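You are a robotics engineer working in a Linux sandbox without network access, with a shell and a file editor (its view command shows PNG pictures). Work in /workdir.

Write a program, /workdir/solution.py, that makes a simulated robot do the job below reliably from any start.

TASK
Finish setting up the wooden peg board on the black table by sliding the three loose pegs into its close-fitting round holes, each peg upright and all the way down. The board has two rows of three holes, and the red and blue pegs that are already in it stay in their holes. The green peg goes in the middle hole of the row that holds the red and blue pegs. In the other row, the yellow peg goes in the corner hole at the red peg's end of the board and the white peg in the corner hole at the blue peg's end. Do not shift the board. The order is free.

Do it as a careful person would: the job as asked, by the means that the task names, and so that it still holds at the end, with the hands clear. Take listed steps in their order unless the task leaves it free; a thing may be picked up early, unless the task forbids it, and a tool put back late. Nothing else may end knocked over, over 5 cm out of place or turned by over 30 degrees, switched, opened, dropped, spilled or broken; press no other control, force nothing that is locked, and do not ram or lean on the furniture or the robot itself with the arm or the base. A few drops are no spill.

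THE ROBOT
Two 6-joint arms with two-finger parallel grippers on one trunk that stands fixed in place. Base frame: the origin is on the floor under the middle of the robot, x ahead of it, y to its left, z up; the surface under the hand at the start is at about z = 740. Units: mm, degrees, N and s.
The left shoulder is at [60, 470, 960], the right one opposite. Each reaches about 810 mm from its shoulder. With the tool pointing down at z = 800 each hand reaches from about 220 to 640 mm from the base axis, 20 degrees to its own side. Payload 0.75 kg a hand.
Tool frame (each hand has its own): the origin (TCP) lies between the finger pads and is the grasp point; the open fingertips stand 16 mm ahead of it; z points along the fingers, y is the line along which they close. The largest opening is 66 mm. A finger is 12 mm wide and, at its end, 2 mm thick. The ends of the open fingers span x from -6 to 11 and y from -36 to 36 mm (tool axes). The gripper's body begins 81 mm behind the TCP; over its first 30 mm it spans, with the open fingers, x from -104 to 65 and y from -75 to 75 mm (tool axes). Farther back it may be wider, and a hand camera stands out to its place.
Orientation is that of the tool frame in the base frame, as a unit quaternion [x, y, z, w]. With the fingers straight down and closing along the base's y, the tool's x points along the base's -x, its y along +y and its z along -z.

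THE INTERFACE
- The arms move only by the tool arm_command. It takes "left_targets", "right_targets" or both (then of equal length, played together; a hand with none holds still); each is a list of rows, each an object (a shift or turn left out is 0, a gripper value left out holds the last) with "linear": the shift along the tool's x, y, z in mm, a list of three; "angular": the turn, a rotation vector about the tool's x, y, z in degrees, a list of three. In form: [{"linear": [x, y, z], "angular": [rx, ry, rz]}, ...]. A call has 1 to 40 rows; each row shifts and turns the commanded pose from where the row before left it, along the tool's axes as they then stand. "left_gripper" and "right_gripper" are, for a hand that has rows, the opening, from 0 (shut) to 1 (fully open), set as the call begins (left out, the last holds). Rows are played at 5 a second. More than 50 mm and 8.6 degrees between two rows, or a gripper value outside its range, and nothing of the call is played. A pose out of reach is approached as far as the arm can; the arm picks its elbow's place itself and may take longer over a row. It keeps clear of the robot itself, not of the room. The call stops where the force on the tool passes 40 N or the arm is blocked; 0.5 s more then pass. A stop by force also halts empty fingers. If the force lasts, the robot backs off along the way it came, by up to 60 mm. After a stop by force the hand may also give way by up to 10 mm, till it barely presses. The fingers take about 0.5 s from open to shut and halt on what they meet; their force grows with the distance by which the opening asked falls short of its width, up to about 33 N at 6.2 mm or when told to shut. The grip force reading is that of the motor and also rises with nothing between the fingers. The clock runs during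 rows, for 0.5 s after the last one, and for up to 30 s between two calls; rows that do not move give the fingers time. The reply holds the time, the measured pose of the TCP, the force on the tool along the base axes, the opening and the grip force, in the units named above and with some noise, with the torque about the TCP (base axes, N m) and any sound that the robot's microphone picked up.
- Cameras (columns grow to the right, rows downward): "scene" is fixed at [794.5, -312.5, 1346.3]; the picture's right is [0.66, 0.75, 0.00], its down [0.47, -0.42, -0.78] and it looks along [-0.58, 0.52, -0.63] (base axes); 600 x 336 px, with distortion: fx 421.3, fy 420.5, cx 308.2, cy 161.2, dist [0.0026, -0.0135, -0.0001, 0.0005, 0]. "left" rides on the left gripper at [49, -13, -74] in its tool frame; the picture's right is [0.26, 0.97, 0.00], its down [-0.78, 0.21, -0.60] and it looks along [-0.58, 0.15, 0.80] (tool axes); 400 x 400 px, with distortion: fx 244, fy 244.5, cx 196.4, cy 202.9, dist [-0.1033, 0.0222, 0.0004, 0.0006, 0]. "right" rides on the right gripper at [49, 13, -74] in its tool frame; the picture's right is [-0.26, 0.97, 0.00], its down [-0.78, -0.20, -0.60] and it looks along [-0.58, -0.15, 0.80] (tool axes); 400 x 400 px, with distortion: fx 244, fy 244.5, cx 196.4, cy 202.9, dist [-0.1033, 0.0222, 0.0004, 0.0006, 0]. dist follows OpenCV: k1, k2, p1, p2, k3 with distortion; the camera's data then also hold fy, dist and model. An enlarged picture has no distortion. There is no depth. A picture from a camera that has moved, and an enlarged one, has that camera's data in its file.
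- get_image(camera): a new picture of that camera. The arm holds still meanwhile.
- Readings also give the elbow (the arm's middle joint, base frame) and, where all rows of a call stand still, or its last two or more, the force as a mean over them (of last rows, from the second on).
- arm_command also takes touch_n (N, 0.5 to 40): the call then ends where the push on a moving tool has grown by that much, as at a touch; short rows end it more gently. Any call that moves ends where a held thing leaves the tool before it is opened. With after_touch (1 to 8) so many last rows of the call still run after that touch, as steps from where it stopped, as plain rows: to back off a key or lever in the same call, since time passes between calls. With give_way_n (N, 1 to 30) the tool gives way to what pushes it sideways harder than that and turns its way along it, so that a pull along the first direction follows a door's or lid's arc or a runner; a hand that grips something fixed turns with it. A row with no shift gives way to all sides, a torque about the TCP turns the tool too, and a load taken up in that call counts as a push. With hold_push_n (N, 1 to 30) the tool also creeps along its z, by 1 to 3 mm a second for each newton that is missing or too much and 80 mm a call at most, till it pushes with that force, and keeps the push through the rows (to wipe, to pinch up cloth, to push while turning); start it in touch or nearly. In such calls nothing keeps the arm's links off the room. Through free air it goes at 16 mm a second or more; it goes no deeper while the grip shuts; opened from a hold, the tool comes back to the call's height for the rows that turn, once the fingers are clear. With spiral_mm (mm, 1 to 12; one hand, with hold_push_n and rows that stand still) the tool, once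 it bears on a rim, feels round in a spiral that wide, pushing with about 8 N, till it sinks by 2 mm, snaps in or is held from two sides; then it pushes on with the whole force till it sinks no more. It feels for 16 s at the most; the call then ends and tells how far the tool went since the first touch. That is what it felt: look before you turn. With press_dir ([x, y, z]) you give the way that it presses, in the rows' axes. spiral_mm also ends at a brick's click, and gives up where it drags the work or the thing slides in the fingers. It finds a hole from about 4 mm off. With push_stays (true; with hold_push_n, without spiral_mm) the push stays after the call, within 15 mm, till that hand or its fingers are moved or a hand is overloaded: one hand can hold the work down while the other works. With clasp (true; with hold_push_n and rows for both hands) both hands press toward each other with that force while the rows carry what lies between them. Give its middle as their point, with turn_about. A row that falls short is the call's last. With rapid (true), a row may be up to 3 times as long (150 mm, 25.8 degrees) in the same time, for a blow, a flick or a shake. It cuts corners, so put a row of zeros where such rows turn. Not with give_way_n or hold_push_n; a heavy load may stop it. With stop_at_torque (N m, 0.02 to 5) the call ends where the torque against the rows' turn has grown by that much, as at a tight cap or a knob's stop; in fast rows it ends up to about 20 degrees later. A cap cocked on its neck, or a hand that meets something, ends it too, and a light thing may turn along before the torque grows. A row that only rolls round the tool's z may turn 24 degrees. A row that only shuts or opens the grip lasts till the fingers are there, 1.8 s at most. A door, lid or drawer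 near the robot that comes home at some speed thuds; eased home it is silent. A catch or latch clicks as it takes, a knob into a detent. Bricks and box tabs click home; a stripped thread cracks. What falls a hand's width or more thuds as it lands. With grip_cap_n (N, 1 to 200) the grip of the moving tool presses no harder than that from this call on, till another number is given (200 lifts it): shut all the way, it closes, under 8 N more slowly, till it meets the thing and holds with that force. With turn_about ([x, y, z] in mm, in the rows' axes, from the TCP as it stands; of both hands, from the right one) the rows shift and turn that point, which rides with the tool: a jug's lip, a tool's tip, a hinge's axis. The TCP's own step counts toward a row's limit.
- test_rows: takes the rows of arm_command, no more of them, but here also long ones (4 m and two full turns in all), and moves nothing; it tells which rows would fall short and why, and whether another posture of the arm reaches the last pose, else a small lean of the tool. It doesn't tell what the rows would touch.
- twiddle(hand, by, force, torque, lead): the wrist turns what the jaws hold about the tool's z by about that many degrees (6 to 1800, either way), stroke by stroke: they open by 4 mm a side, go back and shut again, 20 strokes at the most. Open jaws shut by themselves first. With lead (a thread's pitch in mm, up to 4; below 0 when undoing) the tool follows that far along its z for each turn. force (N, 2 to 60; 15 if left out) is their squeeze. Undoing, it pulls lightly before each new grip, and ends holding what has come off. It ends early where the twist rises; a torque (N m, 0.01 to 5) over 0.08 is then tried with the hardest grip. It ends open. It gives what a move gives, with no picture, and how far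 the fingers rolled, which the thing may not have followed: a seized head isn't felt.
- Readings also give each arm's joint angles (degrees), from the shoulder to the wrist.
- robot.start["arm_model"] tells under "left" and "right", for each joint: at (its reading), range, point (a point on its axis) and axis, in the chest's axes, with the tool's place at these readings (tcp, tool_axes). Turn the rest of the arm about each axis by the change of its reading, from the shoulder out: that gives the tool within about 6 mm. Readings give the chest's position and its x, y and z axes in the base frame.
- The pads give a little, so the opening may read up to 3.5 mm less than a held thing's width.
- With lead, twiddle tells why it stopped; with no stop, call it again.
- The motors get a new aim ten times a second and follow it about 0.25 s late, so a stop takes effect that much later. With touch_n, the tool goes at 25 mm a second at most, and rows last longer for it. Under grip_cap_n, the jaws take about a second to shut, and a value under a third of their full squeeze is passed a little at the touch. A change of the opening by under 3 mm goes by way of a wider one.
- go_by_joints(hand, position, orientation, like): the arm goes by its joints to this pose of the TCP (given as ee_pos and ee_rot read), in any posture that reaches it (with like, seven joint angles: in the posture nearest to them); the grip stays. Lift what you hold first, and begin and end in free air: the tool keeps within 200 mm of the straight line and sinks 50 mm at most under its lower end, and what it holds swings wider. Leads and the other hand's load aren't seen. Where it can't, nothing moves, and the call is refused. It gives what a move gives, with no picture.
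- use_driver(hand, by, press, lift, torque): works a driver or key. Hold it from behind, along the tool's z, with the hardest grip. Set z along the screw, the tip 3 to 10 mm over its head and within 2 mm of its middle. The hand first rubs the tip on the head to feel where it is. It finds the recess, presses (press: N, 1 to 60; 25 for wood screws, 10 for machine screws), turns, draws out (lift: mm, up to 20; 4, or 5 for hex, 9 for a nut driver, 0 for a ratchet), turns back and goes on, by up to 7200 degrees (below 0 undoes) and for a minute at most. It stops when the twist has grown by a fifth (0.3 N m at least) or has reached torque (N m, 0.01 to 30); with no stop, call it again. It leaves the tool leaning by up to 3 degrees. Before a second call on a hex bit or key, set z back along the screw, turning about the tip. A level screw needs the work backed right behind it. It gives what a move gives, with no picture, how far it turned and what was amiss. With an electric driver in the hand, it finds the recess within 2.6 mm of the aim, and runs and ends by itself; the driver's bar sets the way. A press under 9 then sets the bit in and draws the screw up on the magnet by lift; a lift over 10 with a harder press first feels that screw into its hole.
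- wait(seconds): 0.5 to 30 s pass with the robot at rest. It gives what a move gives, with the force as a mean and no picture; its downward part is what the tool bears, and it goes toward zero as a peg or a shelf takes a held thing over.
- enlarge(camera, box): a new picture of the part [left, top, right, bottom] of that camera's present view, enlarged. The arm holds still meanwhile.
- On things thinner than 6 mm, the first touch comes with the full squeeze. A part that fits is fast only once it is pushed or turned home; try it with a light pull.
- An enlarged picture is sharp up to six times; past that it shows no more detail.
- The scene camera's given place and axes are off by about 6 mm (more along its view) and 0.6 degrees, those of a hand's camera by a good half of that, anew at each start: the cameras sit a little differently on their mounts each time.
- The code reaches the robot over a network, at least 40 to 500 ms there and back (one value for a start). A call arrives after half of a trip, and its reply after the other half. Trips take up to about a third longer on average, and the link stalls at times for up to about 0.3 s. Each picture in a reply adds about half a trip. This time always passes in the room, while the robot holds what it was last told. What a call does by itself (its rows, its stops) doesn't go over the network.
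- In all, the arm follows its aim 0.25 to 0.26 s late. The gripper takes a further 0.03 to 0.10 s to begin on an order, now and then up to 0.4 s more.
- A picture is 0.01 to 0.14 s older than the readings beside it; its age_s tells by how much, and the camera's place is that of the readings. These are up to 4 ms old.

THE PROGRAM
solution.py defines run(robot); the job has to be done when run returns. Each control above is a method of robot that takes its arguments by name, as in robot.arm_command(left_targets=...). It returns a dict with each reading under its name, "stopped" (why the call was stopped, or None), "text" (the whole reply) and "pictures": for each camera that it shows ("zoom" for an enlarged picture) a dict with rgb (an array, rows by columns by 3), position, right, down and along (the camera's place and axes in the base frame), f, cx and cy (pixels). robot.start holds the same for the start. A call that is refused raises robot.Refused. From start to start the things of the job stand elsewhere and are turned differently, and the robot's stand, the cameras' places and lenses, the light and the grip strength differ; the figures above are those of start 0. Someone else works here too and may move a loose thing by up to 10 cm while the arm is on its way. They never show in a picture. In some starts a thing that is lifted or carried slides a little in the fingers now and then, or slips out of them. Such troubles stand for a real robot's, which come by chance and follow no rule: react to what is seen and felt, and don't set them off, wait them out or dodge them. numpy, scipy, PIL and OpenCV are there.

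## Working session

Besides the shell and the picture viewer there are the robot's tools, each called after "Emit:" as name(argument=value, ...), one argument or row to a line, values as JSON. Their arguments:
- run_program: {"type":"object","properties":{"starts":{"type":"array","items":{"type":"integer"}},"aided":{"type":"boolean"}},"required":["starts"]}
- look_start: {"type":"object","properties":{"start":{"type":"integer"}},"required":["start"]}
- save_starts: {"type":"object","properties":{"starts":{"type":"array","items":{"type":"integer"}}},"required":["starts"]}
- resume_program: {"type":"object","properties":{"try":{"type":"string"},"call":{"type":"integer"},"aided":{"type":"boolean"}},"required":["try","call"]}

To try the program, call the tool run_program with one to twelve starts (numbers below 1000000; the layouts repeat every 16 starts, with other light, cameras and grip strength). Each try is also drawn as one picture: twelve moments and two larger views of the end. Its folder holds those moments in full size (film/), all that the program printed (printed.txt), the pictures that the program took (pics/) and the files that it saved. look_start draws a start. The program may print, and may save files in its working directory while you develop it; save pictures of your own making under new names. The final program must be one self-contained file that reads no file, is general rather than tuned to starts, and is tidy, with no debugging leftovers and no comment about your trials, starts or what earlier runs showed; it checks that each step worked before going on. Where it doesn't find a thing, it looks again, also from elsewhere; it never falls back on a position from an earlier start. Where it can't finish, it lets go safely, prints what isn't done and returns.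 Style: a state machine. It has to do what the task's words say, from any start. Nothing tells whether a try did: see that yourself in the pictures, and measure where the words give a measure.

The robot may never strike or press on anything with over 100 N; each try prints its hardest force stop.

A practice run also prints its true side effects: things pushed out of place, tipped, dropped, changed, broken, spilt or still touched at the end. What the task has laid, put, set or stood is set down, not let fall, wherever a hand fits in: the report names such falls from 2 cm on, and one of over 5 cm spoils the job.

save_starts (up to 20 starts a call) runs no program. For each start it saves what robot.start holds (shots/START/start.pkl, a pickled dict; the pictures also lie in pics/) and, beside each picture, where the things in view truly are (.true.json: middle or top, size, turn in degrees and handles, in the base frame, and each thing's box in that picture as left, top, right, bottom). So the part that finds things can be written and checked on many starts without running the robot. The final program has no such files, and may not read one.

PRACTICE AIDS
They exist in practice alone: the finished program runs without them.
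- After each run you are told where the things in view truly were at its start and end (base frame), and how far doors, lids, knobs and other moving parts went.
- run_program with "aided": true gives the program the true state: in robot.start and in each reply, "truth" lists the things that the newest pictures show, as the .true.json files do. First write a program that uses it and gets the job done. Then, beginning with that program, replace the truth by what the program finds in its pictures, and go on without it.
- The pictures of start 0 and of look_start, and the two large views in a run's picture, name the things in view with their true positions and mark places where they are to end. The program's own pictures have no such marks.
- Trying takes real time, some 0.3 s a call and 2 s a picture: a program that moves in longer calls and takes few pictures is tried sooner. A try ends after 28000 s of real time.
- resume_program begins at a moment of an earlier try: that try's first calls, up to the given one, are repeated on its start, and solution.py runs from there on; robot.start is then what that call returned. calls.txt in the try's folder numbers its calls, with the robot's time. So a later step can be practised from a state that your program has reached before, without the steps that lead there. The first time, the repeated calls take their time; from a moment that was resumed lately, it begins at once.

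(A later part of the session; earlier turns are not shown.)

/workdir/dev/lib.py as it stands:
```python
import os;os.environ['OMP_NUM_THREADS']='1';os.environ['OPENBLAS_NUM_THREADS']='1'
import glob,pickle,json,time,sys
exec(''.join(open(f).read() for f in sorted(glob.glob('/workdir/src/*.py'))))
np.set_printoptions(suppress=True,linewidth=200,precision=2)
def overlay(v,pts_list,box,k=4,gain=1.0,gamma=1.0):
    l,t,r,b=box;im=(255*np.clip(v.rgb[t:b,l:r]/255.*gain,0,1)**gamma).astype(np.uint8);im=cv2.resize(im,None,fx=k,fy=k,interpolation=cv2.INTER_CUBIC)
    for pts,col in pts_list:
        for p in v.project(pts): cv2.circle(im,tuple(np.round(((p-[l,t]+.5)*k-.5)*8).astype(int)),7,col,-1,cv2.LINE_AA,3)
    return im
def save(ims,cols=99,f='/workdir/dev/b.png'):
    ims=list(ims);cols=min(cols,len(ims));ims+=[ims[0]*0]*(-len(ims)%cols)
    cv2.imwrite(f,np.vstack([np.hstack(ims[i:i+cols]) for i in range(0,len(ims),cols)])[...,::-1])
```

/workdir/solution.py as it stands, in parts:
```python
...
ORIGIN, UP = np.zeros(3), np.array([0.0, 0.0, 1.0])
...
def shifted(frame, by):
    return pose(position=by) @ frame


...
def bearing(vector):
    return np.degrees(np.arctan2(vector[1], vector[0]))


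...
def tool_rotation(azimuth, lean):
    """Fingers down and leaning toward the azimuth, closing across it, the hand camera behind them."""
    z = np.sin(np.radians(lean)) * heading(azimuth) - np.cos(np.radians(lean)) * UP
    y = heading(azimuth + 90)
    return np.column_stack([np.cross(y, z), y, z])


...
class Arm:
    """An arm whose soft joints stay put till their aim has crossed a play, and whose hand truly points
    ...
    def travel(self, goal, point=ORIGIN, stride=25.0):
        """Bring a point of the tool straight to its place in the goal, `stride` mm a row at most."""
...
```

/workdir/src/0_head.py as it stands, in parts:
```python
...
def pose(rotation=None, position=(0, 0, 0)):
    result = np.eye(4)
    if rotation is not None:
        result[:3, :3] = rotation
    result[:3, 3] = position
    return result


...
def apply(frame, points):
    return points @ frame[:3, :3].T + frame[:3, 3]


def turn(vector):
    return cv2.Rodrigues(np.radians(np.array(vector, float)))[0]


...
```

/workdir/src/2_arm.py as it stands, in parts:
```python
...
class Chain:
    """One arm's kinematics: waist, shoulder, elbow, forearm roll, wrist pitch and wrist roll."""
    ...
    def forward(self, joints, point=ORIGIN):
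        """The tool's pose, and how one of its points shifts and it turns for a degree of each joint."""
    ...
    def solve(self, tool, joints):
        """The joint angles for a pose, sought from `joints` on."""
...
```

```bash
cd /workdir; head -120 runs/006_start0/trace.txt | cut -c1-170
```

```text
[0] survey None None  
[11]     find_board v3 [409.2  62.7 766. ]
[11] inspect None left tcp [328.8 450.9 997.2] w 65.9 
[18]     fit_board v7 [429.6  52.5 763.8] n[-1.3 -1.5] yaw 0.6 ag 1.00
[18]     fit_peg v7 green [449.8  49.2 744.7] d[-0.6  0.2 -1.3] ax[ 0.2 -0. ] ag 0.00
[18]     fit_peg v7 white [402.7   0.7 744.2] d[-0.3  0.2 -1.8] ax[-0.4  0.1] ag 0.00
[18]     fit_peg v7 yellow [401.1  97.3 744.4] d[-0.8  0.8 -1.6] ax[-0.3 -0.8] ag 0.00
[18]     find_board v13 [410.3  63.1 766. ]
[18] choose None left tcp [387.4  87.9 909.6] w 65.9 
[18]     loose {'green': ([520.0, -68.0, 770.0], 'up'), 'white': ([418.0, -89.0, 770.0], 'up'), 'yellow': ([443.0, 181.0, 770.0], 'up')} []
[18] inspect green right tcp [ 331.3 -450.2 1000.8] w 65.9 grip [19.3 -0.  45.2] 25.0
[32]     fit_board v18 [422.4  52.3 763.7] n[ 0.5 -0.9] yaw -2.2 ag 1.00
[32]     fit_peg v18 green [447.9  48.7 744.4] d[ 0.1 -0.3 -1.6] ax[-1.4  0.2] ag 0.00
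[32]     fit_peg v18 white [397.1   2.2 744.5] d[-0.9 -0.7 -1.5] ax[-0.2  0.2] ag 0.00
[32]     fit_peg v18 yellow [401.4  98.3 744.7] d[-0.3 -0.6 -1.3] ax[-0.4  0.3] ag 0.00
[32]     find_board v24 [425.2  48.4 766. ]
[32] choose green right tcp [400.3  10.6 911.2] w 65.9 grip [19.3 -0.  45.2] 25.0
[32]     loose {'green': ([519.0, -66.0, 770.0], 'up'), 'white': ([416.0, -88.0, 770.0], 'up'), 'yellow': ([441.0, 184.0, 770.0], 'up')} []
[32] approach green right tcp [400.3  10.6 911.2] w 65.9 grip [19.3 -0.  45.2] 25.0
[40]     fit_peg v29 green [517.8 -68.2 743.2] d[-2.7 -0.9  3.2] ax[-0.1 -0.6] ag 0.98
[40]     fit_peg v29 green [508.8 -72.9 754.8] d[-5.5 -2.1  5.3] ax[51.3 25.5] ag 0.56
[40]     fit_peg v29 green [509.8 -72.3 752.9] d[-1.6 -7.7  3.4] ax[51.4 25.2] ag 0.57
[40]     fit_peg v29 green [512.2 -72.  749.5] d[-6.   4.4 -0. ] ax[47.4 32.1] ag 0.58
[44]     fit_peg v36 green [517.8 -68.  742.8] d[ 0.   0.5 -0.4] ax[-0.2 -0.5] ag 0.97
[44]     fit_peg v36 green [517.8 -68.  742.9] d[-2.9 -1.2  2.9] ax[-0.2 -0.5] ag 0.96
[44]     fit_peg v36 green [505.1 -73.9 760.5] d[-14.2  -6.2  11. ] ax[52.3 23.4] ag 0.47
[44]     fit_peg v36 green [506.6 -73.1 757.6] d[ -9.8 -11.2   8.1] ax[52.3 23.4] ag 0.45
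[44]     fit_peg v36 green [510.6 -73.3 752.4] d[-12.1  -0.5   2.9] ax[46.6 33.3] ag 0.43
[53]     fit_peg v47 green [518.  -67.6 742.3] d[ 0.3  0.6 -0.5] ax[-0.3 -0.4] ag 0.90
[53]     fit_peg v47 green [518.  -67.7 742.3] d[-3.1 -1.4  2.3] ax[-0.2 -0.4] ag 0.89
[53]     fit_peg v47 green [533.6 -56.7 746.8] d[ 2.5  5.3 -2.7] ax[47.4 32.2] ag 0.36
[53]     fit_peg v47 green [514.9 -68.9 759.3] d[-13.4 -11.8   9.8] ax[53.7 19.9] ag 0.36
[53] grasp green right tcp [516.1 -69.1 791.8] w 42.1 grip [19.3 -0.  45.2] 25.0
[58] lift green right tcp [518.7 -69.8 792.3] w 17.9 grip [18.5 -0.  46. ] 24.4
[60]     fit_peg v56 green [518.4 -70.9 777.1] d[ 0.5 -0.6  0. ] ax[-1.   0.9] ag 0.96
[60]     fit_board v56 [433.3  49.9 758. ] n[-0. -0.] yaw -6.2 ag 0.00
[60] carry green right tcp [517.1 -71.  826.5] w 17.9 grip [18.6 -0.8 45.9] 23.5
[67]     fit_peg v62 green [494.2  -3.  785. ] d[-0.2 -0.1  0.1] ax[-0.5 -0. ] ag 0.95
[67]     fit_board v62 [425.6  53.7 768.4] n[ 0.4 -0.2] yaw -2.7 ag 1.00
[67] carry green right tcp [494.2  -4.8 832.3] w 17.9 grip [18.7 -0.7 45.7] 23.3
[72]     fit_peg v67 green [486.1  32.  784.2] d[-0.1 -0.   0. ] ax[-0.6  0. ] ag 0.95
[72]     fit_board v67 [424.2  53.2 765.9] n[-0.1  0. ] yaw -2.5 ag 1.00
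[72] carry green right tcp [486.1  30.8 833.1] w 17.9 grip [18.7 -0.7 45.7] 23.3
[78]     fit_peg v73 green [447.   53.3 785.6] d[ 0.1  0.4 -0.1] ax[-0.3 -0.6] ag 0.89
[78]     fit_board v73 [423.2  51.8 766. ] n[-0.2  0. ] yaw -2.6 ag 1.00
[78] carry green right tcp [447.6  51.6 834.5] w 17.9 grip [18.4 -0.7 45.9] 22.9
[78] align green right tcp [447.6  51.6 834.5] w 17.9 grip [18.4 -0.7 45.9] 22.9
[93]     fit_peg v87 green [445.6  49.8 772.6] d[-0.  -0.3 -0.4] ax[0.2 1.5] ag 0.81
[93]     fit_board v87 [423.1  51.6 766. ] n[-0.2 -0.1] yaw -2.7 ag 1.00
[108]     fit_peg v101 green [444.6  50.2 770.1] d[ 0.2  0.3 -0.4] ax[1.1 1.1] ag 0.86
[108]     fit_board v101 [422.9  51.6 766.2] n[-0.  0.] yaw -2.8 ag 1.00
[122]     fit_peg v115 green [444.1  48.7 768.7] d[-0.  -0.  -0.1] ax[1.1 1.4] ag 0.85
[122]     fit_board v115 [423.1  51.8 765.9] n[-0.1 -0. ] yaw -2.7 ag 1.00
[137]     fit_peg v129 green [445.3  50.8 772. ] d[-0.   0.1 -0.1] ax[0.9 0.2] ag 0.86
[137]     fit_board v129 [422.9  51.4 766.2] n[ 0.1 -0. ] yaw -2.8 ag 1.00
[137] insert green right tcp [446.3  47.2 822. ] w 17.9 grip [18.7 -0.8 46.9] 26.1
[137]     foot-mouth [-0.4  0.6  5.6] tilt [0.7 0.2]
[154] release green right tcp [445.1  47.  795.4] w 17.9 grip [18.7 -0.8 46.9] 26.1
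[154]     foot-mouth [ -0.8   0.7 -21. ] tilt [-0.2 -0.2]
[154]     fit_peg v145 green [443.7  46.9 746.6] d[-1.2 -4.   1.1] ax[0.5 2. ] ag 0.80
[154]     seated: peg-seat [-3.3 -3.3  0.6] F [-17.1, -19.9, 5.4]
[162] inspect green right tcp [444.1  46.4 869.3] w 31.7 grip [18.7 -0.8 46.9] 26.1
[165]     fit_board v153 [420.6  49.4 763.5] n[-0.1  0.1] yaw -2.4 ag 1.00
[165]     fit_peg v153 green [443.   47.1 744.9] d[-1.3 -1.4 -1.1] ax[2.  1.7] ag 0.81
[165]     fit_peg v153 white [393.7   1.9 744.5] d[-0.7 -0.6 -1.5] ax[-0.9 -0.3] ag 0.00
[165]     fit_peg v153 yellow [398.1  98.1 744.3] d[-0.2 -0.3 -1.7] ax[0.2 0.1] ag 0.00
[165]     find_board v159 [421.2  49.5 766. ]
[165] choose green right tcp [396.2  13.7 913.4] w 31.7 grip [18.7 -0.8 46.9] 26.1
[165]     loose {'white': ([415.0, -88.0, 770.0], 'up'), 'yellow': ([440.0, 184.0, 770.0], 'up')} ['green']
[165] approach white right tcp [396.2  13.7 913.4] w 31.7 grip [12.6 -0.  47.6] 15.0
[173]     fit_peg v164 white [414.7 -88.6 745.8] d[-2.8 -2.   5.8] ax[-0.4 -0.3] ag 0.99
[173]     fit_peg v164 white [407.8 -95.  757.1] d[-1.4  1.6  7.6] ax[41.4 39.6] ag 0.31
[173]     fit_peg v164 white [407.9 -94.4 756.7] d[ 3.1 -3.2  7.2] ax[45.4 34.9] ag 0.31
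[173]     fit_peg v164 white [270.7  12.9 734. ] d[-4.6 10.8 -6. ] ax[0.1 0.1] ag 0.05
[177]     fit_peg v171 white [415.3 -87.9 743.2] d[ 0.8  0.8 -2.5] ax[-0.1 -0. ] ag 0.98
[177]     fit_peg v171 white [415.3 -88.  743.3] d[-2.4 -1.6  3.3] ax[-0.2 -0. ] ag 0.98
[177]     fit_peg v171 white [411.8 -90.  742.4] d[ 2.9 -0.7 -7.1] ax[49.6 28.7] ag 0.45
[177]     fit_peg v171 white [411.9 -91.1 742.5] d[-1.   3.5 -7. ] ax[41.7 39.3] ag 0.37
[177]     fit_peg v171 white [411.7 -89.5 741.4] d[ 5.9 -6.2 -8.1] ax[50. 28.] ag 0.44
[182]     fit_peg v179 white [415.9 -87.9 742.1] d[ 0.7  0.1 -1.1] ax[-0.2  0. ] ag 0.97
[182]     fit_peg v179 white [416.  -87.9 742.1] d[-2.4 -1.6  2.1] ax[-0.2  0. ] ag 0.96
[182]     fit_peg v179 white [405.8 -93.1 758.9] d[-13.1  -9.8   9.4] ax[50.9 26.4] ag 0.44
[182]     fit_peg v179 white [411.3 -92.1 755.6] d[-11.3  -4.    6.1] ax[41.7 39.3] ag 0.40
[182]     fit_peg v179 white [410.9 -90.4 753.8] d[ -4.9 -12.5   4.3] ax[50.9 26.2] ag 0.40
[182] grasp white right tcp [415.8 -87.4 795.1] w 41.5 grip [12.6 -0.  47.6] 15.0
[193] lift white right tcp [415.3 -87.6 790.5] w 17.4 grip [12.  -0.1 47.2] 14.1
[197]     fit_peg v195 white [415.7 -85.4 784.8] d[ 0.5  0.  -1.8] ax[-0.5 -0.6] ag 0.97
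[197]     fit_board v195 [427.5  51.  767.3] n[ 0.1 -0. ] yaw -2.7 ag 1.00
[197] carry white right tcp [415.8 -85.9 833.3] w 17.4 grip [12.1 -0.5 49. ] 13.5
[204]     fit_peg v201 white [403.8 -16.4 784.9] d[ 0.2  0.2 -0.3] ax[0.1 0.5] ag 0.83
[204]     fit_board v201 [423.9  49.8 765.7] n[-0.3 -0.1] yaw -2.9 ag 1.00
[204] carry white right tcp [404.5 -16.4 835.9] w 17.4 grip [11.9 -0.5 49.3] 13.6
[208]     fit_peg v206 white [395.3   5.7 786.3] d[ 0.2 -0.1 -0.4] ax[0.1 0.4] ag 0.95
[208]     fit_board v206 [422.5  49.4 766.1] n[-0.  0.] yaw -2.9 ag 1.00
[208] carry white right tcp [395.5   5.1 837.2] w 17.4 grip [11.9 -0.7 49.7] 14.3
[208] align white right tcp [395.5   5.1 837.2] w 17.4 grip [11.9 -0.7 49.7] 14.3
[212]     fit_peg v211 white [398.6   6.4 755.1] d[  3.4   3.6 -15.7] ax[-3.3 -4. ] ag 0.75
[212]     fit_board v211 [422.5  49.4 766. ] n[-0. -0.] yaw -2.9 ag 0.00
[212]     fit_board v211 [419.5  48.4 766. ] n[-0. -0.] yaw -0.9 ag 0.00
[227]     fit_peg v226 white [396.    3.9 758.6] d[  1.6   1.7 -12. ] ax[-2.5 -2.3] ag 0.63
[227]     fit_board v226 [422.5  49.4 766. ] n[-0. -0.] yaw -2.9 ag 0.00
[227]     fit_board v226 [418.5  47.9 766. ] n[-0. -0.] yaw -0.9 ag 0.00
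[242]     fit_peg v241 white [393.8   1.  767.4] d[-0.8 -1.1 -4.9] ax[0.2 0.7] ag 0.71
[242]     fit_board v241 [421.5  49.1 765.8] n[-0.1  0.1] yaw -2.7 ag 1.00
[257]     fit_peg v255 white [392.3   0.2 773.6] d[-1.3 -2.8  2.1] ax[1.7 3.6] ag 0.61
[257]     fit_board v255 [421.2  49.6 765.7] n[0.  0.1] yaw -2.6 ag 1.00
[267]     fit_peg v265 white [396.6   7.2 789.9] d[ 2.3  3.9 17. ] ax[-1.7 -5.3] ag 0.56
[267]     fit_board v265 [421.4  49.9 766.4] n[ 0. -0.] yaw -2.6 ag 1.00
[279]     fit_peg v277 white [394.    2.2 764. ] d[-0.6 -1.1 -7.5] ax[0.5 1.2] ag 0.68
[279]     fit_board v277 [421.4  49.8 766. ] n[-0. -0.] yaw -2.6 ag 0.00
[279]     fit_board v277 [422.4  45.8 761. ] n[-0. -0.] yaw -4.6 ag 0.00
[279] insert white right tcp [398.1   6.3 836.1] w 17.4 grip [ 9.8 -2.4 72. ] 5.3
[279]     foot-mouth [-0.6 -1.3 -2.3] tilt [0.5 1.3]
[293] release white right tcp [399.9   6.9 815. ] w 17.4 grip [ 9.8 -2.4 72. ] 5.3
[293]     foot-mouth [  2.8   2.3 -23.6] tilt [-0.8 -1. ]
[293]     fit_peg v291 white [394.8   0.6 737.8] d[-2.6 -4.7 -4.9] ax[2.3 3.8] ag 0.68
[293]     seated: peg-seat [-0.5 -2.3 -8.2] F [16.4, 18.8, 8.8]
[300] inspect white right tcp [397.5   4.8 877.5] w 31.5 grip [ 9.8 -2.4 72. ] 5.3
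[302]     fit_board v299 [420.5  50.9 763.1] n[-0.9 -0.8] yaw -2.0 ag 1.00
[302]     fit_peg v299 green [441.2  46.8 747.4] d[-1.1 -1.2  1.4] ax[1.2 0.1] ag 0.70
```

View /workdir/runs/006_start0/film.png

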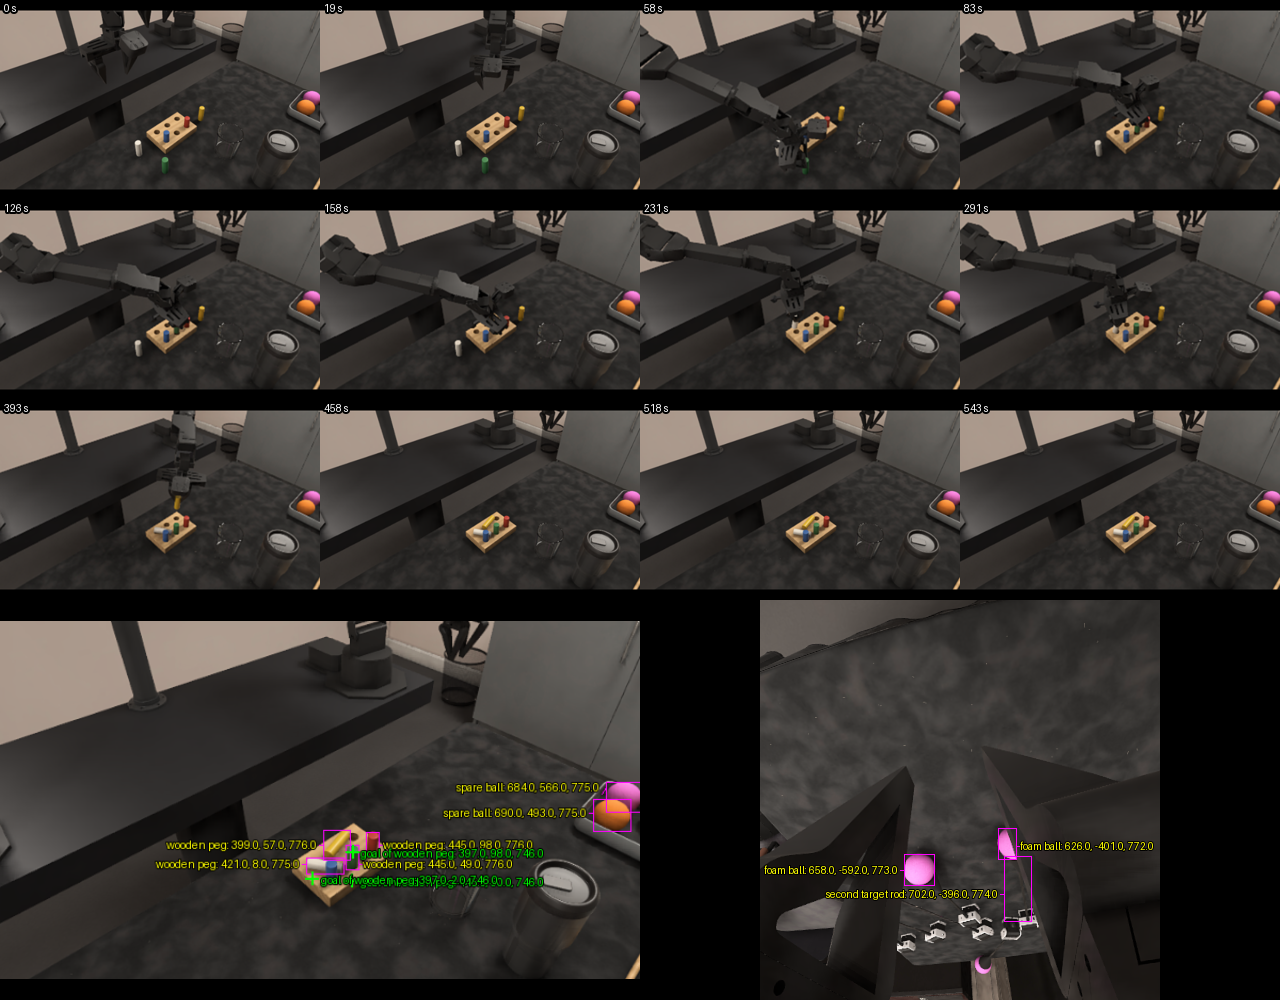

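```bash
cd /workdir && cat > dev/an_j.py <<'EOF'
exec(open('/workdir/dev/lib.py').read())
run_,side,t0,t1=sys.argv[1],sys.argv[2],float(sys.argv[3]),float(sys.argv[4])
s=int(run_.split('start')[-1]);log=pickle.load(open(f'runs/{run_}/log.pkl','rb'))
st=[e for k,e in log if k=='start'];st=st[0] if st else pickle.load(open(f'shots/{s}/start.pkl','rb'))
ch=Chain(st,side)
def rd(r):
    T=pose(Rotation.from_quat(r[side+'_ee_rot']).as_matrix(),r[side+'_ee_pos']);return T,ch.solve(T,np.array(r[side+'_joint angles'])[Chain.JOINTS])
T,q=rd(st);aim=q.copy();C=ch.forward(aim)[0]
f=lambda v:' '.join(f'{x:5.2f}' for x in v)
for k,e in log:
    if k!='call' or side+'_targets' not in e['kw']:continue
    a0,q0=aim,q
    for r in e['kw'][side+'_targets']:
        C=C@pose(turn(r.get('angular',[0,0,0])),r['linear']);aim=ch.solve(C,aim)
    T,q=rd(e['rep']);t=e['rep']['t']
    if t0<=t<=t1:print(f"{t:5.1f} {e['state'][:3]} da {f(aim-a0)} |dq {f(q-q0)} |lead {f(aim-q)} |",np.round(apply(T,np.array([18,0,46])),1),np.round(e['rep'][side+'_ft_force']).astype(int))
EOF
python3 dev/an_j.py 006_start0 right 76 163
```

```text
 76.5 car da  2.76 -2.24  1.33  3.34  1.94 -8.48 |dq  2.73  0.11  1.06  3.49  2.00 -8.62 |lead  0.16 -2.15  0.46  0.14 -0.31 -0.23 | [444.3  51.4 775.1] [17 19 -6]
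 77.7 car da  0.00 -0.70 -0.00 -0.10 -0.45  0.02 |dq  0.11 -1.13  0.69 -0.18 -0.81 -0.12 |lead  0.05 -1.71 -0.23  0.22  0.05 -0.09 | [446.4  54.1 784.3] [23 27 -4]
 82.1 ali da  0.00 -0.00  3.38  0.15 -2.72  0.09 |dq  0.02 -0.11  3.17  0.13 -2.45 -0.05 |lead  0.03 -1.60 -0.02  0.24 -0.22  0.05 | [443.   49.4 768.4] [21 24 -4]
 83.3 ali da -0.00  0.00 -0.65 -0.22 -0.30  0.32 |dq  0.02 -0.07 -0.80 -0.17 -0.01  0.60 |lead  0.01 -1.53  0.13  0.19 -0.50 -0.24 | [446.1  52.5 774.1] [-7 -8 -6]
 84.5 ali da  0.00 -0.00  1.05  0.16 -0.39 -0.21 |dq  0.04 -0.06  1.07  0.02 -0.66 -0.00 |lead -0.03 -1.47  0.11  0.32 -0.24 -0.44 | [444.2  50.5 768.8] [17 19 -4]
 85.7 ali da -0.00  0.00 -0.79 -0.28  0.18  0.36 |dq  0.01 -0.06 -0.45 -0.11  0.04  0.05 |lead -0.04 -1.41 -0.22  0.15 -0.10 -0.12 | [445.9  52.2 772.2] [-7 -8 -5]
 86.9 ali da -0.00 -0.00  0.00 -0.03  0.16  0.10 |dq  0.03  0.06 -0.25 -0.18  0.18  0.15 |lead -0.08 -1.47  0.02  0.30 -0.12 -0.17 | [446.2  52.3 772.7] [10 11 -4]
 88.0 ali da -0.00 -0.00  0.00 -0.01  0.24  0.19 |dq -0.01 -0.03  0.01  0.19  0.48 -0.11 |lead -0.07 -1.44  0.01  0.11 -0.36  0.12 | [444.3  51.4 772.6] [-7 -8 -5]
 89.2 ali da  0.00  0.00  0.95 -0.11 -0.66  0.21 |dq -0.04 -0.06  0.64  0.08 -0.57 -0.05 |lead -0.03 -1.39  0.32 -0.08 -0.44  0.38 | [444.2  50.5 769.9] [16 18 -2]
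 90.4 ali da -0.00  0.00 -0.00  0.01 -0.43  0.02 |dq -0.01  0.08 -0.06 -0.19 -0.27  0.29 |lead -0.02 -1.47  0.38  0.12 -0.60  0.11 | [445.6  50.8 769.5] [18 21 -3]
 91.6 ali da  0.00 -0.00 -0.94  0.17  0.59 -0.37 |dq -0.03 -0.15  0.32  0.30 -0.51 -0.31 |lead  0.01 -1.32 -0.88 -0.01  0.50  0.05 | [446.   51.8 770. ] [ 4  5 -6]
 92.8 ali da  0.00 -0.00 -0.31  0.02  0.52 -0.17 |dq -0.00 -0.05 -0.16 -0.07  0.72 -0.20 |lead  0.02 -1.27 -1.03  0.08  0.30  0.08 | [444.7  50.4 770.7] [-5 -5 -6]
 97.1 ali da -0.65  0.00 -0.00  1.72 -0.26 -2.60 |dq -0.48 -0.03 -0.58  1.64  0.08 -2.36 |lead -0.16 -1.24 -0.46  0.15 -0.04 -0.15 | [447.2  53.3 775.8] [ 1  2 -4]
 98.3 ali da -0.00 -0.00  1.09  0.16 -0.43 -0.37 |dq -0.02 -0.07  1.16  0.10 -0.78 -0.41 |lead -0.13 -1.18 -0.52  0.22  0.32 -0.12 | [445.9  51.1 770.2] [19 22 -3]
 99.5 ali da -0.22 -0.00  0.00  0.82  0.03 -1.12 |dq -0.12 -0.06  0.08  0.52  0.03 -0.66 |lead -0.24 -1.12 -0.60  0.52  0.31 -0.58 | [445.6  51.3 770.7] [ 0  1 -6]
100.7 ali da -0.00  0.00 -0.00  0.11 -0.38 -0.08 |dq -0.05 -0.06 -0.67  0.32  0.36 -0.18 |lead -0.19 -1.06  0.07  0.31 -0.43 -0.49 | [446.5  53.6 775.6] [-11 -11  -5]
101.8 ali da -0.00 -0.00  0.68 -0.07 -0.36 -0.22 |dq -0.06  0.07  0.21  0.21 -0.26 -0.23 |lead -0.13 -1.13  0.53  0.02 -0.53 -0.48 | [446.6  53.4 773.9] [10 13 -3]
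103.0 ali da  0.00 -0.00  0.34 -0.09  0.34 -0.37 |dq  0.01  0.06  0.18 -0.13  0.20 -0.45 |lead -0.14 -1.20  0.68  0.07 -0.39 -0.40 | [445.5  51.7 771.7] [11 12 -2]
104.2 ali da -0.00  0.00 -0.00 -0.03 -0.03  0.36 |dq -0.06 -0.04  0.06  0.03 -0.00 -0.08 |lead -0.08 -1.15  0.62  0.01 -0.42  0.04 | [445.9  51.2 771.8] [ 5  6 -4]
105.4 ali da  0.38  0.00 -0.00 -0.49 -0.28  1.06 |dq  0.25 -0.07  0.28 -0.43 -0.58  0.90 |lead  0.05 -1.08  0.33 -0.04 -0.12  0.19 | [445.5  52.4 771.1] [15 16 -2]
106.6 ali da -0.00 -0.00  0.00 -0.17  0.07  0.44 |dq  0.02 -0.11  0.43 -0.31 -0.22  0.49 |lead  0.03 -0.97 -0.09  0.09  0.17  0.15 | [445.4  51.  769.6] [15 16 -3]
107.8 ali da  0.00  0.00 -0.48  0.11  0.28  0.19 |dq -0.02 -0.01  0.00  0.25  0.29  0.18 |lead  0.04 -0.95 -0.58 -0.06  0.16  0.16 | [443.9  50.8 769.6] [-5 -5 -3]
111.5 ali da -0.59 -0.00 -0.32  1.18  0.30 -3.34 |dq -0.29  0.07 -0.40  0.73  0.14 -2.77 |lead -0.26 -1.02 -0.50  0.40  0.32 -0.41 | [446.4  51.6 771.9] [ 8 10 -3]
112.7 ali da  0.00  0.00 -0.00  0.17  0.18 -0.18 |dq -0.14 -0.11  0.10  0.66  0.45 -0.76 |lead -0.12 -0.91 -0.61 -0.09  0.05  0.17 | [444.6  51.  772.6] [-10 -10  -4]
113.8 ali da  0.00  0.00 -0.00 -0.02 -0.23 -0.45 |dq -0.08 -0.02 -0.65  0.05  0.09 -0.07 |lead -0.04 -0.90  0.04 -0.16 -0.28 -0.21 | [447.3  52.9 776.8] [-8 -8 -3]
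115.1 ali da  0.29 -0.00  1.00 -0.36 -0.48  0.71 |dq  0.06 -0.02  0.75 -0.17 -0.62  0.09 |lead  0.20 -0.88  0.30 -0.35 -0.13  0.41 | [446.6  51.6 772.8] [11 10 -1]
116.2 ali da  0.15 -0.00  0.00 -0.31  0.29  0.54 |dq  0.26  0.08 -0.22 -0.48  0.57  0.97 |lead  0.10 -0.96  0.52 -0.19 -0.41 -0.03 | [443.9  51.3 772.2] [-6 -6 -2]
117.4 ali da  0.00  0.00 -0.00 -0.38 -0.30  0.40 |dq  0.04 -0.12  0.29 -0.69 -0.51  0.39 |lead  0.06 -0.84  0.23  0.13 -0.20 -0.02 | [446.1  50.3 771.6] [-7 -9 -2]
118.6 ali da  0.00  0.00 -0.00  0.39 -0.30 -0.01 |dq -0.00  0.14 -0.33  0.37  0.26 -0.00 |lead  0.06 -0.99  0.56  0.15 -0.76 -0.03 | [445.2  51.5 772.2] [-10 -11  -1]
119.8 ali da  0.00 -0.00  0.00 -0.01 -0.03 -0.09 |dq  0.02  0.02 -0.11 -0.02 -0.01 -0.05 |lead  0.05 -1.01  0.67  0.16 -0.78 -0.07 | [445.5  51.9 772.6] [2 2 0]
121.0 ali da -0.00 -0.00  0.00 -0.27  0.39  0.36 |dq -0.01 -0.05  0.09  0.01 -0.04 -0.03 |lead  0.06 -0.96  0.58 -0.12 -0.35  0.32 | [445.5  51.7 772.6] [-6 -8 -2]
122.2 ali da  0.00  0.00 -0.00 -0.02  0.06  0.03 |dq  0.03 -0.09  0.77 -0.03 -0.23  0.08 |lead  0.03 -0.88 -0.19 -0.11 -0.06  0.28 | [443.6  49.6 768.9] [16 19 -2]
126.4 ali da -0.51 -0.00 -0.39  1.44  0.01 -3.30 |dq -0.48 -0.20  0.04  1.16 -0.12 -2.79 |lead -0.00 -0.67 -0.62  0.17  0.07 -0.24 | [446.5  49.9 772.2] [-10 -11  -4]
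127.5 ali da  0.39  0.00 -0.00 -0.03 -0.52  0.39 |dq  0.31  0.09 -0.36 -0.14 -0.04  0.23 |lead  0.08 -0.76 -0.26  0.28 -0.41 -0.08 | [445.2  53.  773.4] [ 0  1 -2]
128.7 ali da -0.00 -0.00  0.00 -0.57  0.42  0.66 |dq  0.02 -0.00 -0.35 -0.42  0.37  0.72 |lead  0.06 -0.75  0.10  0.12 -0.36 -0.15 | [445.9  52.5 774.9] [-12 -13  -2]
129.9 ali da  0.00  0.00  0.70  0.19 -0.51 -0.23 |dq -0.00  0.00  0.68  0.11 -0.76 -0.19 |lead  0.07 -0.76  0.11  0.20 -0.11 -0.18 | [445.8  52.  771.5] [14 15  0]
131.1 ali da -0.44  0.00  0.00  0.85  0.24 -1.32 |dq -0.22  0.05 -0.09  0.81  0.26 -1.52 |lead -0.15 -0.81  0.21  0.24 -0.12  0.01 | [445.6  52.1 772. ] [7 9 0]
132.3 ali da -0.00 -0.00  0.00 -0.26  0.08  0.35 |dq -0.02  0.03  0.23 -0.11 -0.04  0.14 |lead -0.13 -0.83 -0.02  0.09 -0.01  0.21 | [445.3  50.8 770.2] [ 8  9 -2]
133.5 ali da  0.00  0.00 -0.96  0.25  0.27  0.02 |dq -0.11 -0.06 -1.20  0.21  0.64  0.10 |lead -0.02 -0.78  0.22  0.13 -0.39  0.13 | [448.   53.8 777.9] [-6 -7  0]
134.7 ali da  0.00 -0.00  1.07  0.40 -0.46 -0.89 |dq -0.01 -0.09  1.33  0.34 -0.89 -0.82 |lead -0.01 -0.69 -0.03  0.19  0.05  0.06 | [446.   51.8 771.8] [15 16 -1]
135.9 ali da -0.00  0.00 -0.00  0.12  0.10  0.23 |dq  0.02 -0.00 -0.08  0.21  0.30  0.07 |lead -0.02 -0.69  0.05  0.10 -0.15  0.22 | [444.6  52.  772.2] [-6 -8 -2]
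137.1 ali da -0.00  0.00 -0.00 -0.28 -0.21  0.12 |dq -0.00 -0.04  0.05 -0.16 -0.07  0.31 |lead -0.02 -0.65 -0.00 -0.02 -0.29  0.02 | [445.   51.7 772.2] [ 5  5 -1]
141.2 ins da  0.00 -0.00  0.89  0.24 -0.69 -1.19 |dq -0.09  0.10  0.69  0.48 -0.58 -1.27 |lead  0.07 -0.75  0.20 -0.26 -0.40  0.11 | [444.4  50.7 767.8] [-5 -4 -2]
142.4 ins da  0.00  0.00  0.77  0.32 -1.10 -0.68 |dq  0.02 -0.08  0.61  0.03 -0.95 -0.32 |lead  0.05 -0.68  0.36  0.02 -0.54 -0.26 | [445.3  51.1 765.9] [15 16  2]
143.7 ins da -0.00  0.00  0.65  0.17 -0.84 -0.11 |dq -0.01 -0.09  0.28  0.10 -0.48 -0.33 |lead  0.06 -0.59  0.73  0.09 -0.90 -0.03 | [446.1  51.6 765.9] [12 13  1]
144.8 ins da  0.32 -0.00  0.50 -0.73 -0.60  1.31 |dq  0.05  0.09  1.38 -0.09 -1.67  0.51 |lead  0.33 -0.67 -0.15 -0.55  0.17  0.77 | [446.   50.1 757.9] [17 18 -1]
146.0 ins da  0.00  1.37 -1.16  0.37  0.76 -0.77 |dq  0.02  0.02 -0.64 -0.07  0.81 -0.39 |lead  0.31  0.67 -0.67 -0.10  0.11  0.39 | [445.7  50.6 760.7] [-19 -22   2]
147.2 ins da  0.15  0.29 -0.00 -0.43 -0.63  1.23 |dq  0.22  0.68 -0.84 -0.90  0.39  1.63 |lead  0.24  0.28  0.16  0.36 -0.90 -0.01 | [445.5  50.5 757.1] [-16 -20   4]
148.4 ins da  0.00 -0.00  0.78  0.40 -1.02 -0.37 |dq -0.04  0.04  0.31  0.72 -1.25 -0.54 |lead  0.28  0.24  0.63  0.05 -0.67  0.16 | [447.2  53.7 756.8] [5 5 6]
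149.6 ins da  0.00 -0.00  0.41 -0.15  0.29 -0.26 |dq  0.08  0.05  0.28 -0.20 -0.21 -0.07 |lead  0.20  0.19  0.76  0.09 -0.16 -0.03 | [446.5  53.  754.4] [-1 -2  3]
150.8 ins da -0.00  0.00  0.48 -0.16 -0.44  0.67 |dq  0.05  0.03  0.60 -0.15 -0.46  0.53 |lead  0.14  0.16  0.64  0.08 -0.15  0.11 | [445.5  51.6 750.7] [10  8  3]
152.0 ins da  0.00 -0.00  0.74  0.27 -1.05  0.01 |dq  0.02 -0.00  1.04  0.35 -1.17 -0.08 |lead  0.13  0.16  0.33 -0.00 -0.02  0.20 | [444.5  51.1 745.8] [11 11  4]
153.2 ins da  0.00 -0.00  1.10  0.29 -1.39  0.00 |dq  0.03 -0.40  1.02  0.26 -1.25  0.10 |lead  0.10  0.56  0.42  0.03 -0.17  0.10 | [445.   51.7 745.6] [16 16  7]
154.4 ins da -0.38  1.49 -2.94  0.35  2.42 -1.72 |dq -0.10  0.79 -1.76  0.03  1.86 -1.16 |lead -0.18  1.26 -0.77  0.36  0.39 -0.45 | [444.6  51.8 745.6] [-17 -20   5]
156.1 rel da -0.00 -1.00 -0.00 -0.00  0.00  0.00 |dq -0.15  0.05 -0.17  0.34  0.33 -0.50 |lead -0.03  0.21 -0.60  0.02  0.06  0.05 | [444.7  51.3 746. ] [-14 -16   0]
157.9 rel da  0.00  0.00  0.00  0.00  0.00  0.00 |dq  0.02  0.01 -0.10 -0.19  0.19  0.16 |lead -0.05  0.20 -0.50  0.20 -0.13 -0.11 | [444.6  51.  746.2] [-14 -15   1]
159.1 rel da -0.25  0.00 -1.33  0.11  1.88 -0.80 |dq -0.15  0.06 -1.57  0.11  2.11 -0.71 |lead -0.15  0.14 -0.26  0.20 -0.36 -0.20 | [444.6  51.4 753.2] [-17 -17   1]
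161.5 rel da  0.47 -6.87 -3.83 -2.64  8.42  5.20 |dq  0.29 -5.00 -3.34 -2.60  7.86  4.94 |lead  0.02 -1.72 -0.75  0.17  0.20  0.06 | [443.1  50.6 819.5] [-1 -2 -8]
```

```bash
cd /workdir && cat > dev/exp3.py <<'EOF'
def _run(robot):
    L, A = Arm(robot, "left"), Arm(robot, "right")
    L.travel(pose(tool_rotation(0, 0), [330, 450, 1000]))
    g = np.array([400, 2, 860.]); T = pose(tool_rotation(bearing(g - A.chain.shoulder), 15), g)
    A.travel(shifted(T, 40 * UP)); A.travel(T)
    def cmd(tag, rows, **k):
        _CUR[0] = tag; return robot.arm_command(right_targets=rows, **k)
    Z = {"linear": [0, 0, 0]}
    for i in range(8): _CUR[0] = "wai"; robot.wait(seconds=0.5)
    for i in range(8): cmd("sti", [Z])
    for i in range(4): cmd("st8", [Z] * 8)
    for i in range(10): cmd("tin", [{"linear": [0, 0.02 * (-1) ** i, 0]}])
    for i in range(10): cmd("y.5", [{"linear": [0, 0.5, 0]}])
    for i in range(4): _CUR[0] = "wai"; robot.wait(seconds=0.5)
    for i in range(10): cmd("ry ", [{"linear": [0.7, 0, 0], "angular": [0, 0.2, 0]}, Z, Z, Z])
    for i in range(10): cmd("z3 ", [{"linear": [0.78, 0, 2.9]}])
EOF
cat src/*.py dev/tail.py dev/exp3.py > solution.py
sed -i "s/if k!='call' or side+'_targets' not in e\['kw'\]:continue/if k!='call' or not (side+'_targets' in e['kw'] or e['name']=='wait'):continue/; s/for r in e\['kw'\]\[side+'_targets'\]:/for r in e['kw'].get(side+'_targets',[]):/; s/{e\['state'\]\[:3\]}/{str(e['state'])[:3]}/" dev/an_j.py
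```

```text
(no output)
```

Emit:
run_program(
  starts=[0],
  aided=true,
)

```text
start 0: the program ran to its end; ended at 92 s after 67 calls; force stops 0; side effects: none; picture: runs/007_start0/film.png
truly, at the start (base frame, mm): wooden peg middle [518.0, -67.0, 770.0], turned -159.0 degrees; back middle hole top [448.0, 50.0, 746.0], turned -90.0 degrees; wooden peg middle [444.0, 180.0, 770.0], turned -90.0 degrees; front left hole top [400.0, 98.0, 746.0], turned -90.0 degrees; wooden peg middle [416.0, -88.0, 770.0], turned 5.0 degrees; front right hole top [400.0, 2.0, 746.0], turned -90.0 degrees; wooden peg middle [448.0, 2.0, 776.0], turned -90.0 degrees; peg board middle [424.0, 50.0, 753.0], turned -90.0 degrees; wooden peg middle [448.0, 98.0, 776.0], turned -90.0 degrees; tumbler middle [595.0, 130.0, 786.0], turned -90.0 degrees
truly, at the end (base frame, mm): wooden peg middle [518.0, -67.0, 770.0], turned -159.0 degrees; back middle hole top [448.0, 50.0, 746.0], turned -90.0 degrees; wooden peg middle [444.0, 180.0, 770.0], turned -90.0 degrees; front left hole top [400.0, 98.0, 746.0], turned -90.0 degrees; wooden peg middle [416.0, -88.0, 770.0], turned 5.0 degrees; front right hole top [400.0, 2.0, 746.0], turned -90.0 degrees; wooden peg middle [448.0, 2.0, 776.0], turned -90.0 degrees; peg board middle [424.0, 50.0, 753.0], turned -90.0 degrees; wooden peg middle [448.0, 98.0, 776.0], turned -90.0 degrees; tumbler middle [595.0, 130.0, 786.0], turned -90.0 degrees; travel mug middle [730.0, 130.0, 816.0], turned -60.0 degrees; lid middle [730.0, 130.0, 900.0], turned -60.0 degrees; spare ball middle [690.0, 493.0, 775.0], turned -90.0 degrees; spare ball middle [684.0, 566.0, 775.0], turned -90.0 degrees
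 | calls 67 pics 0 t 92 real 52
```

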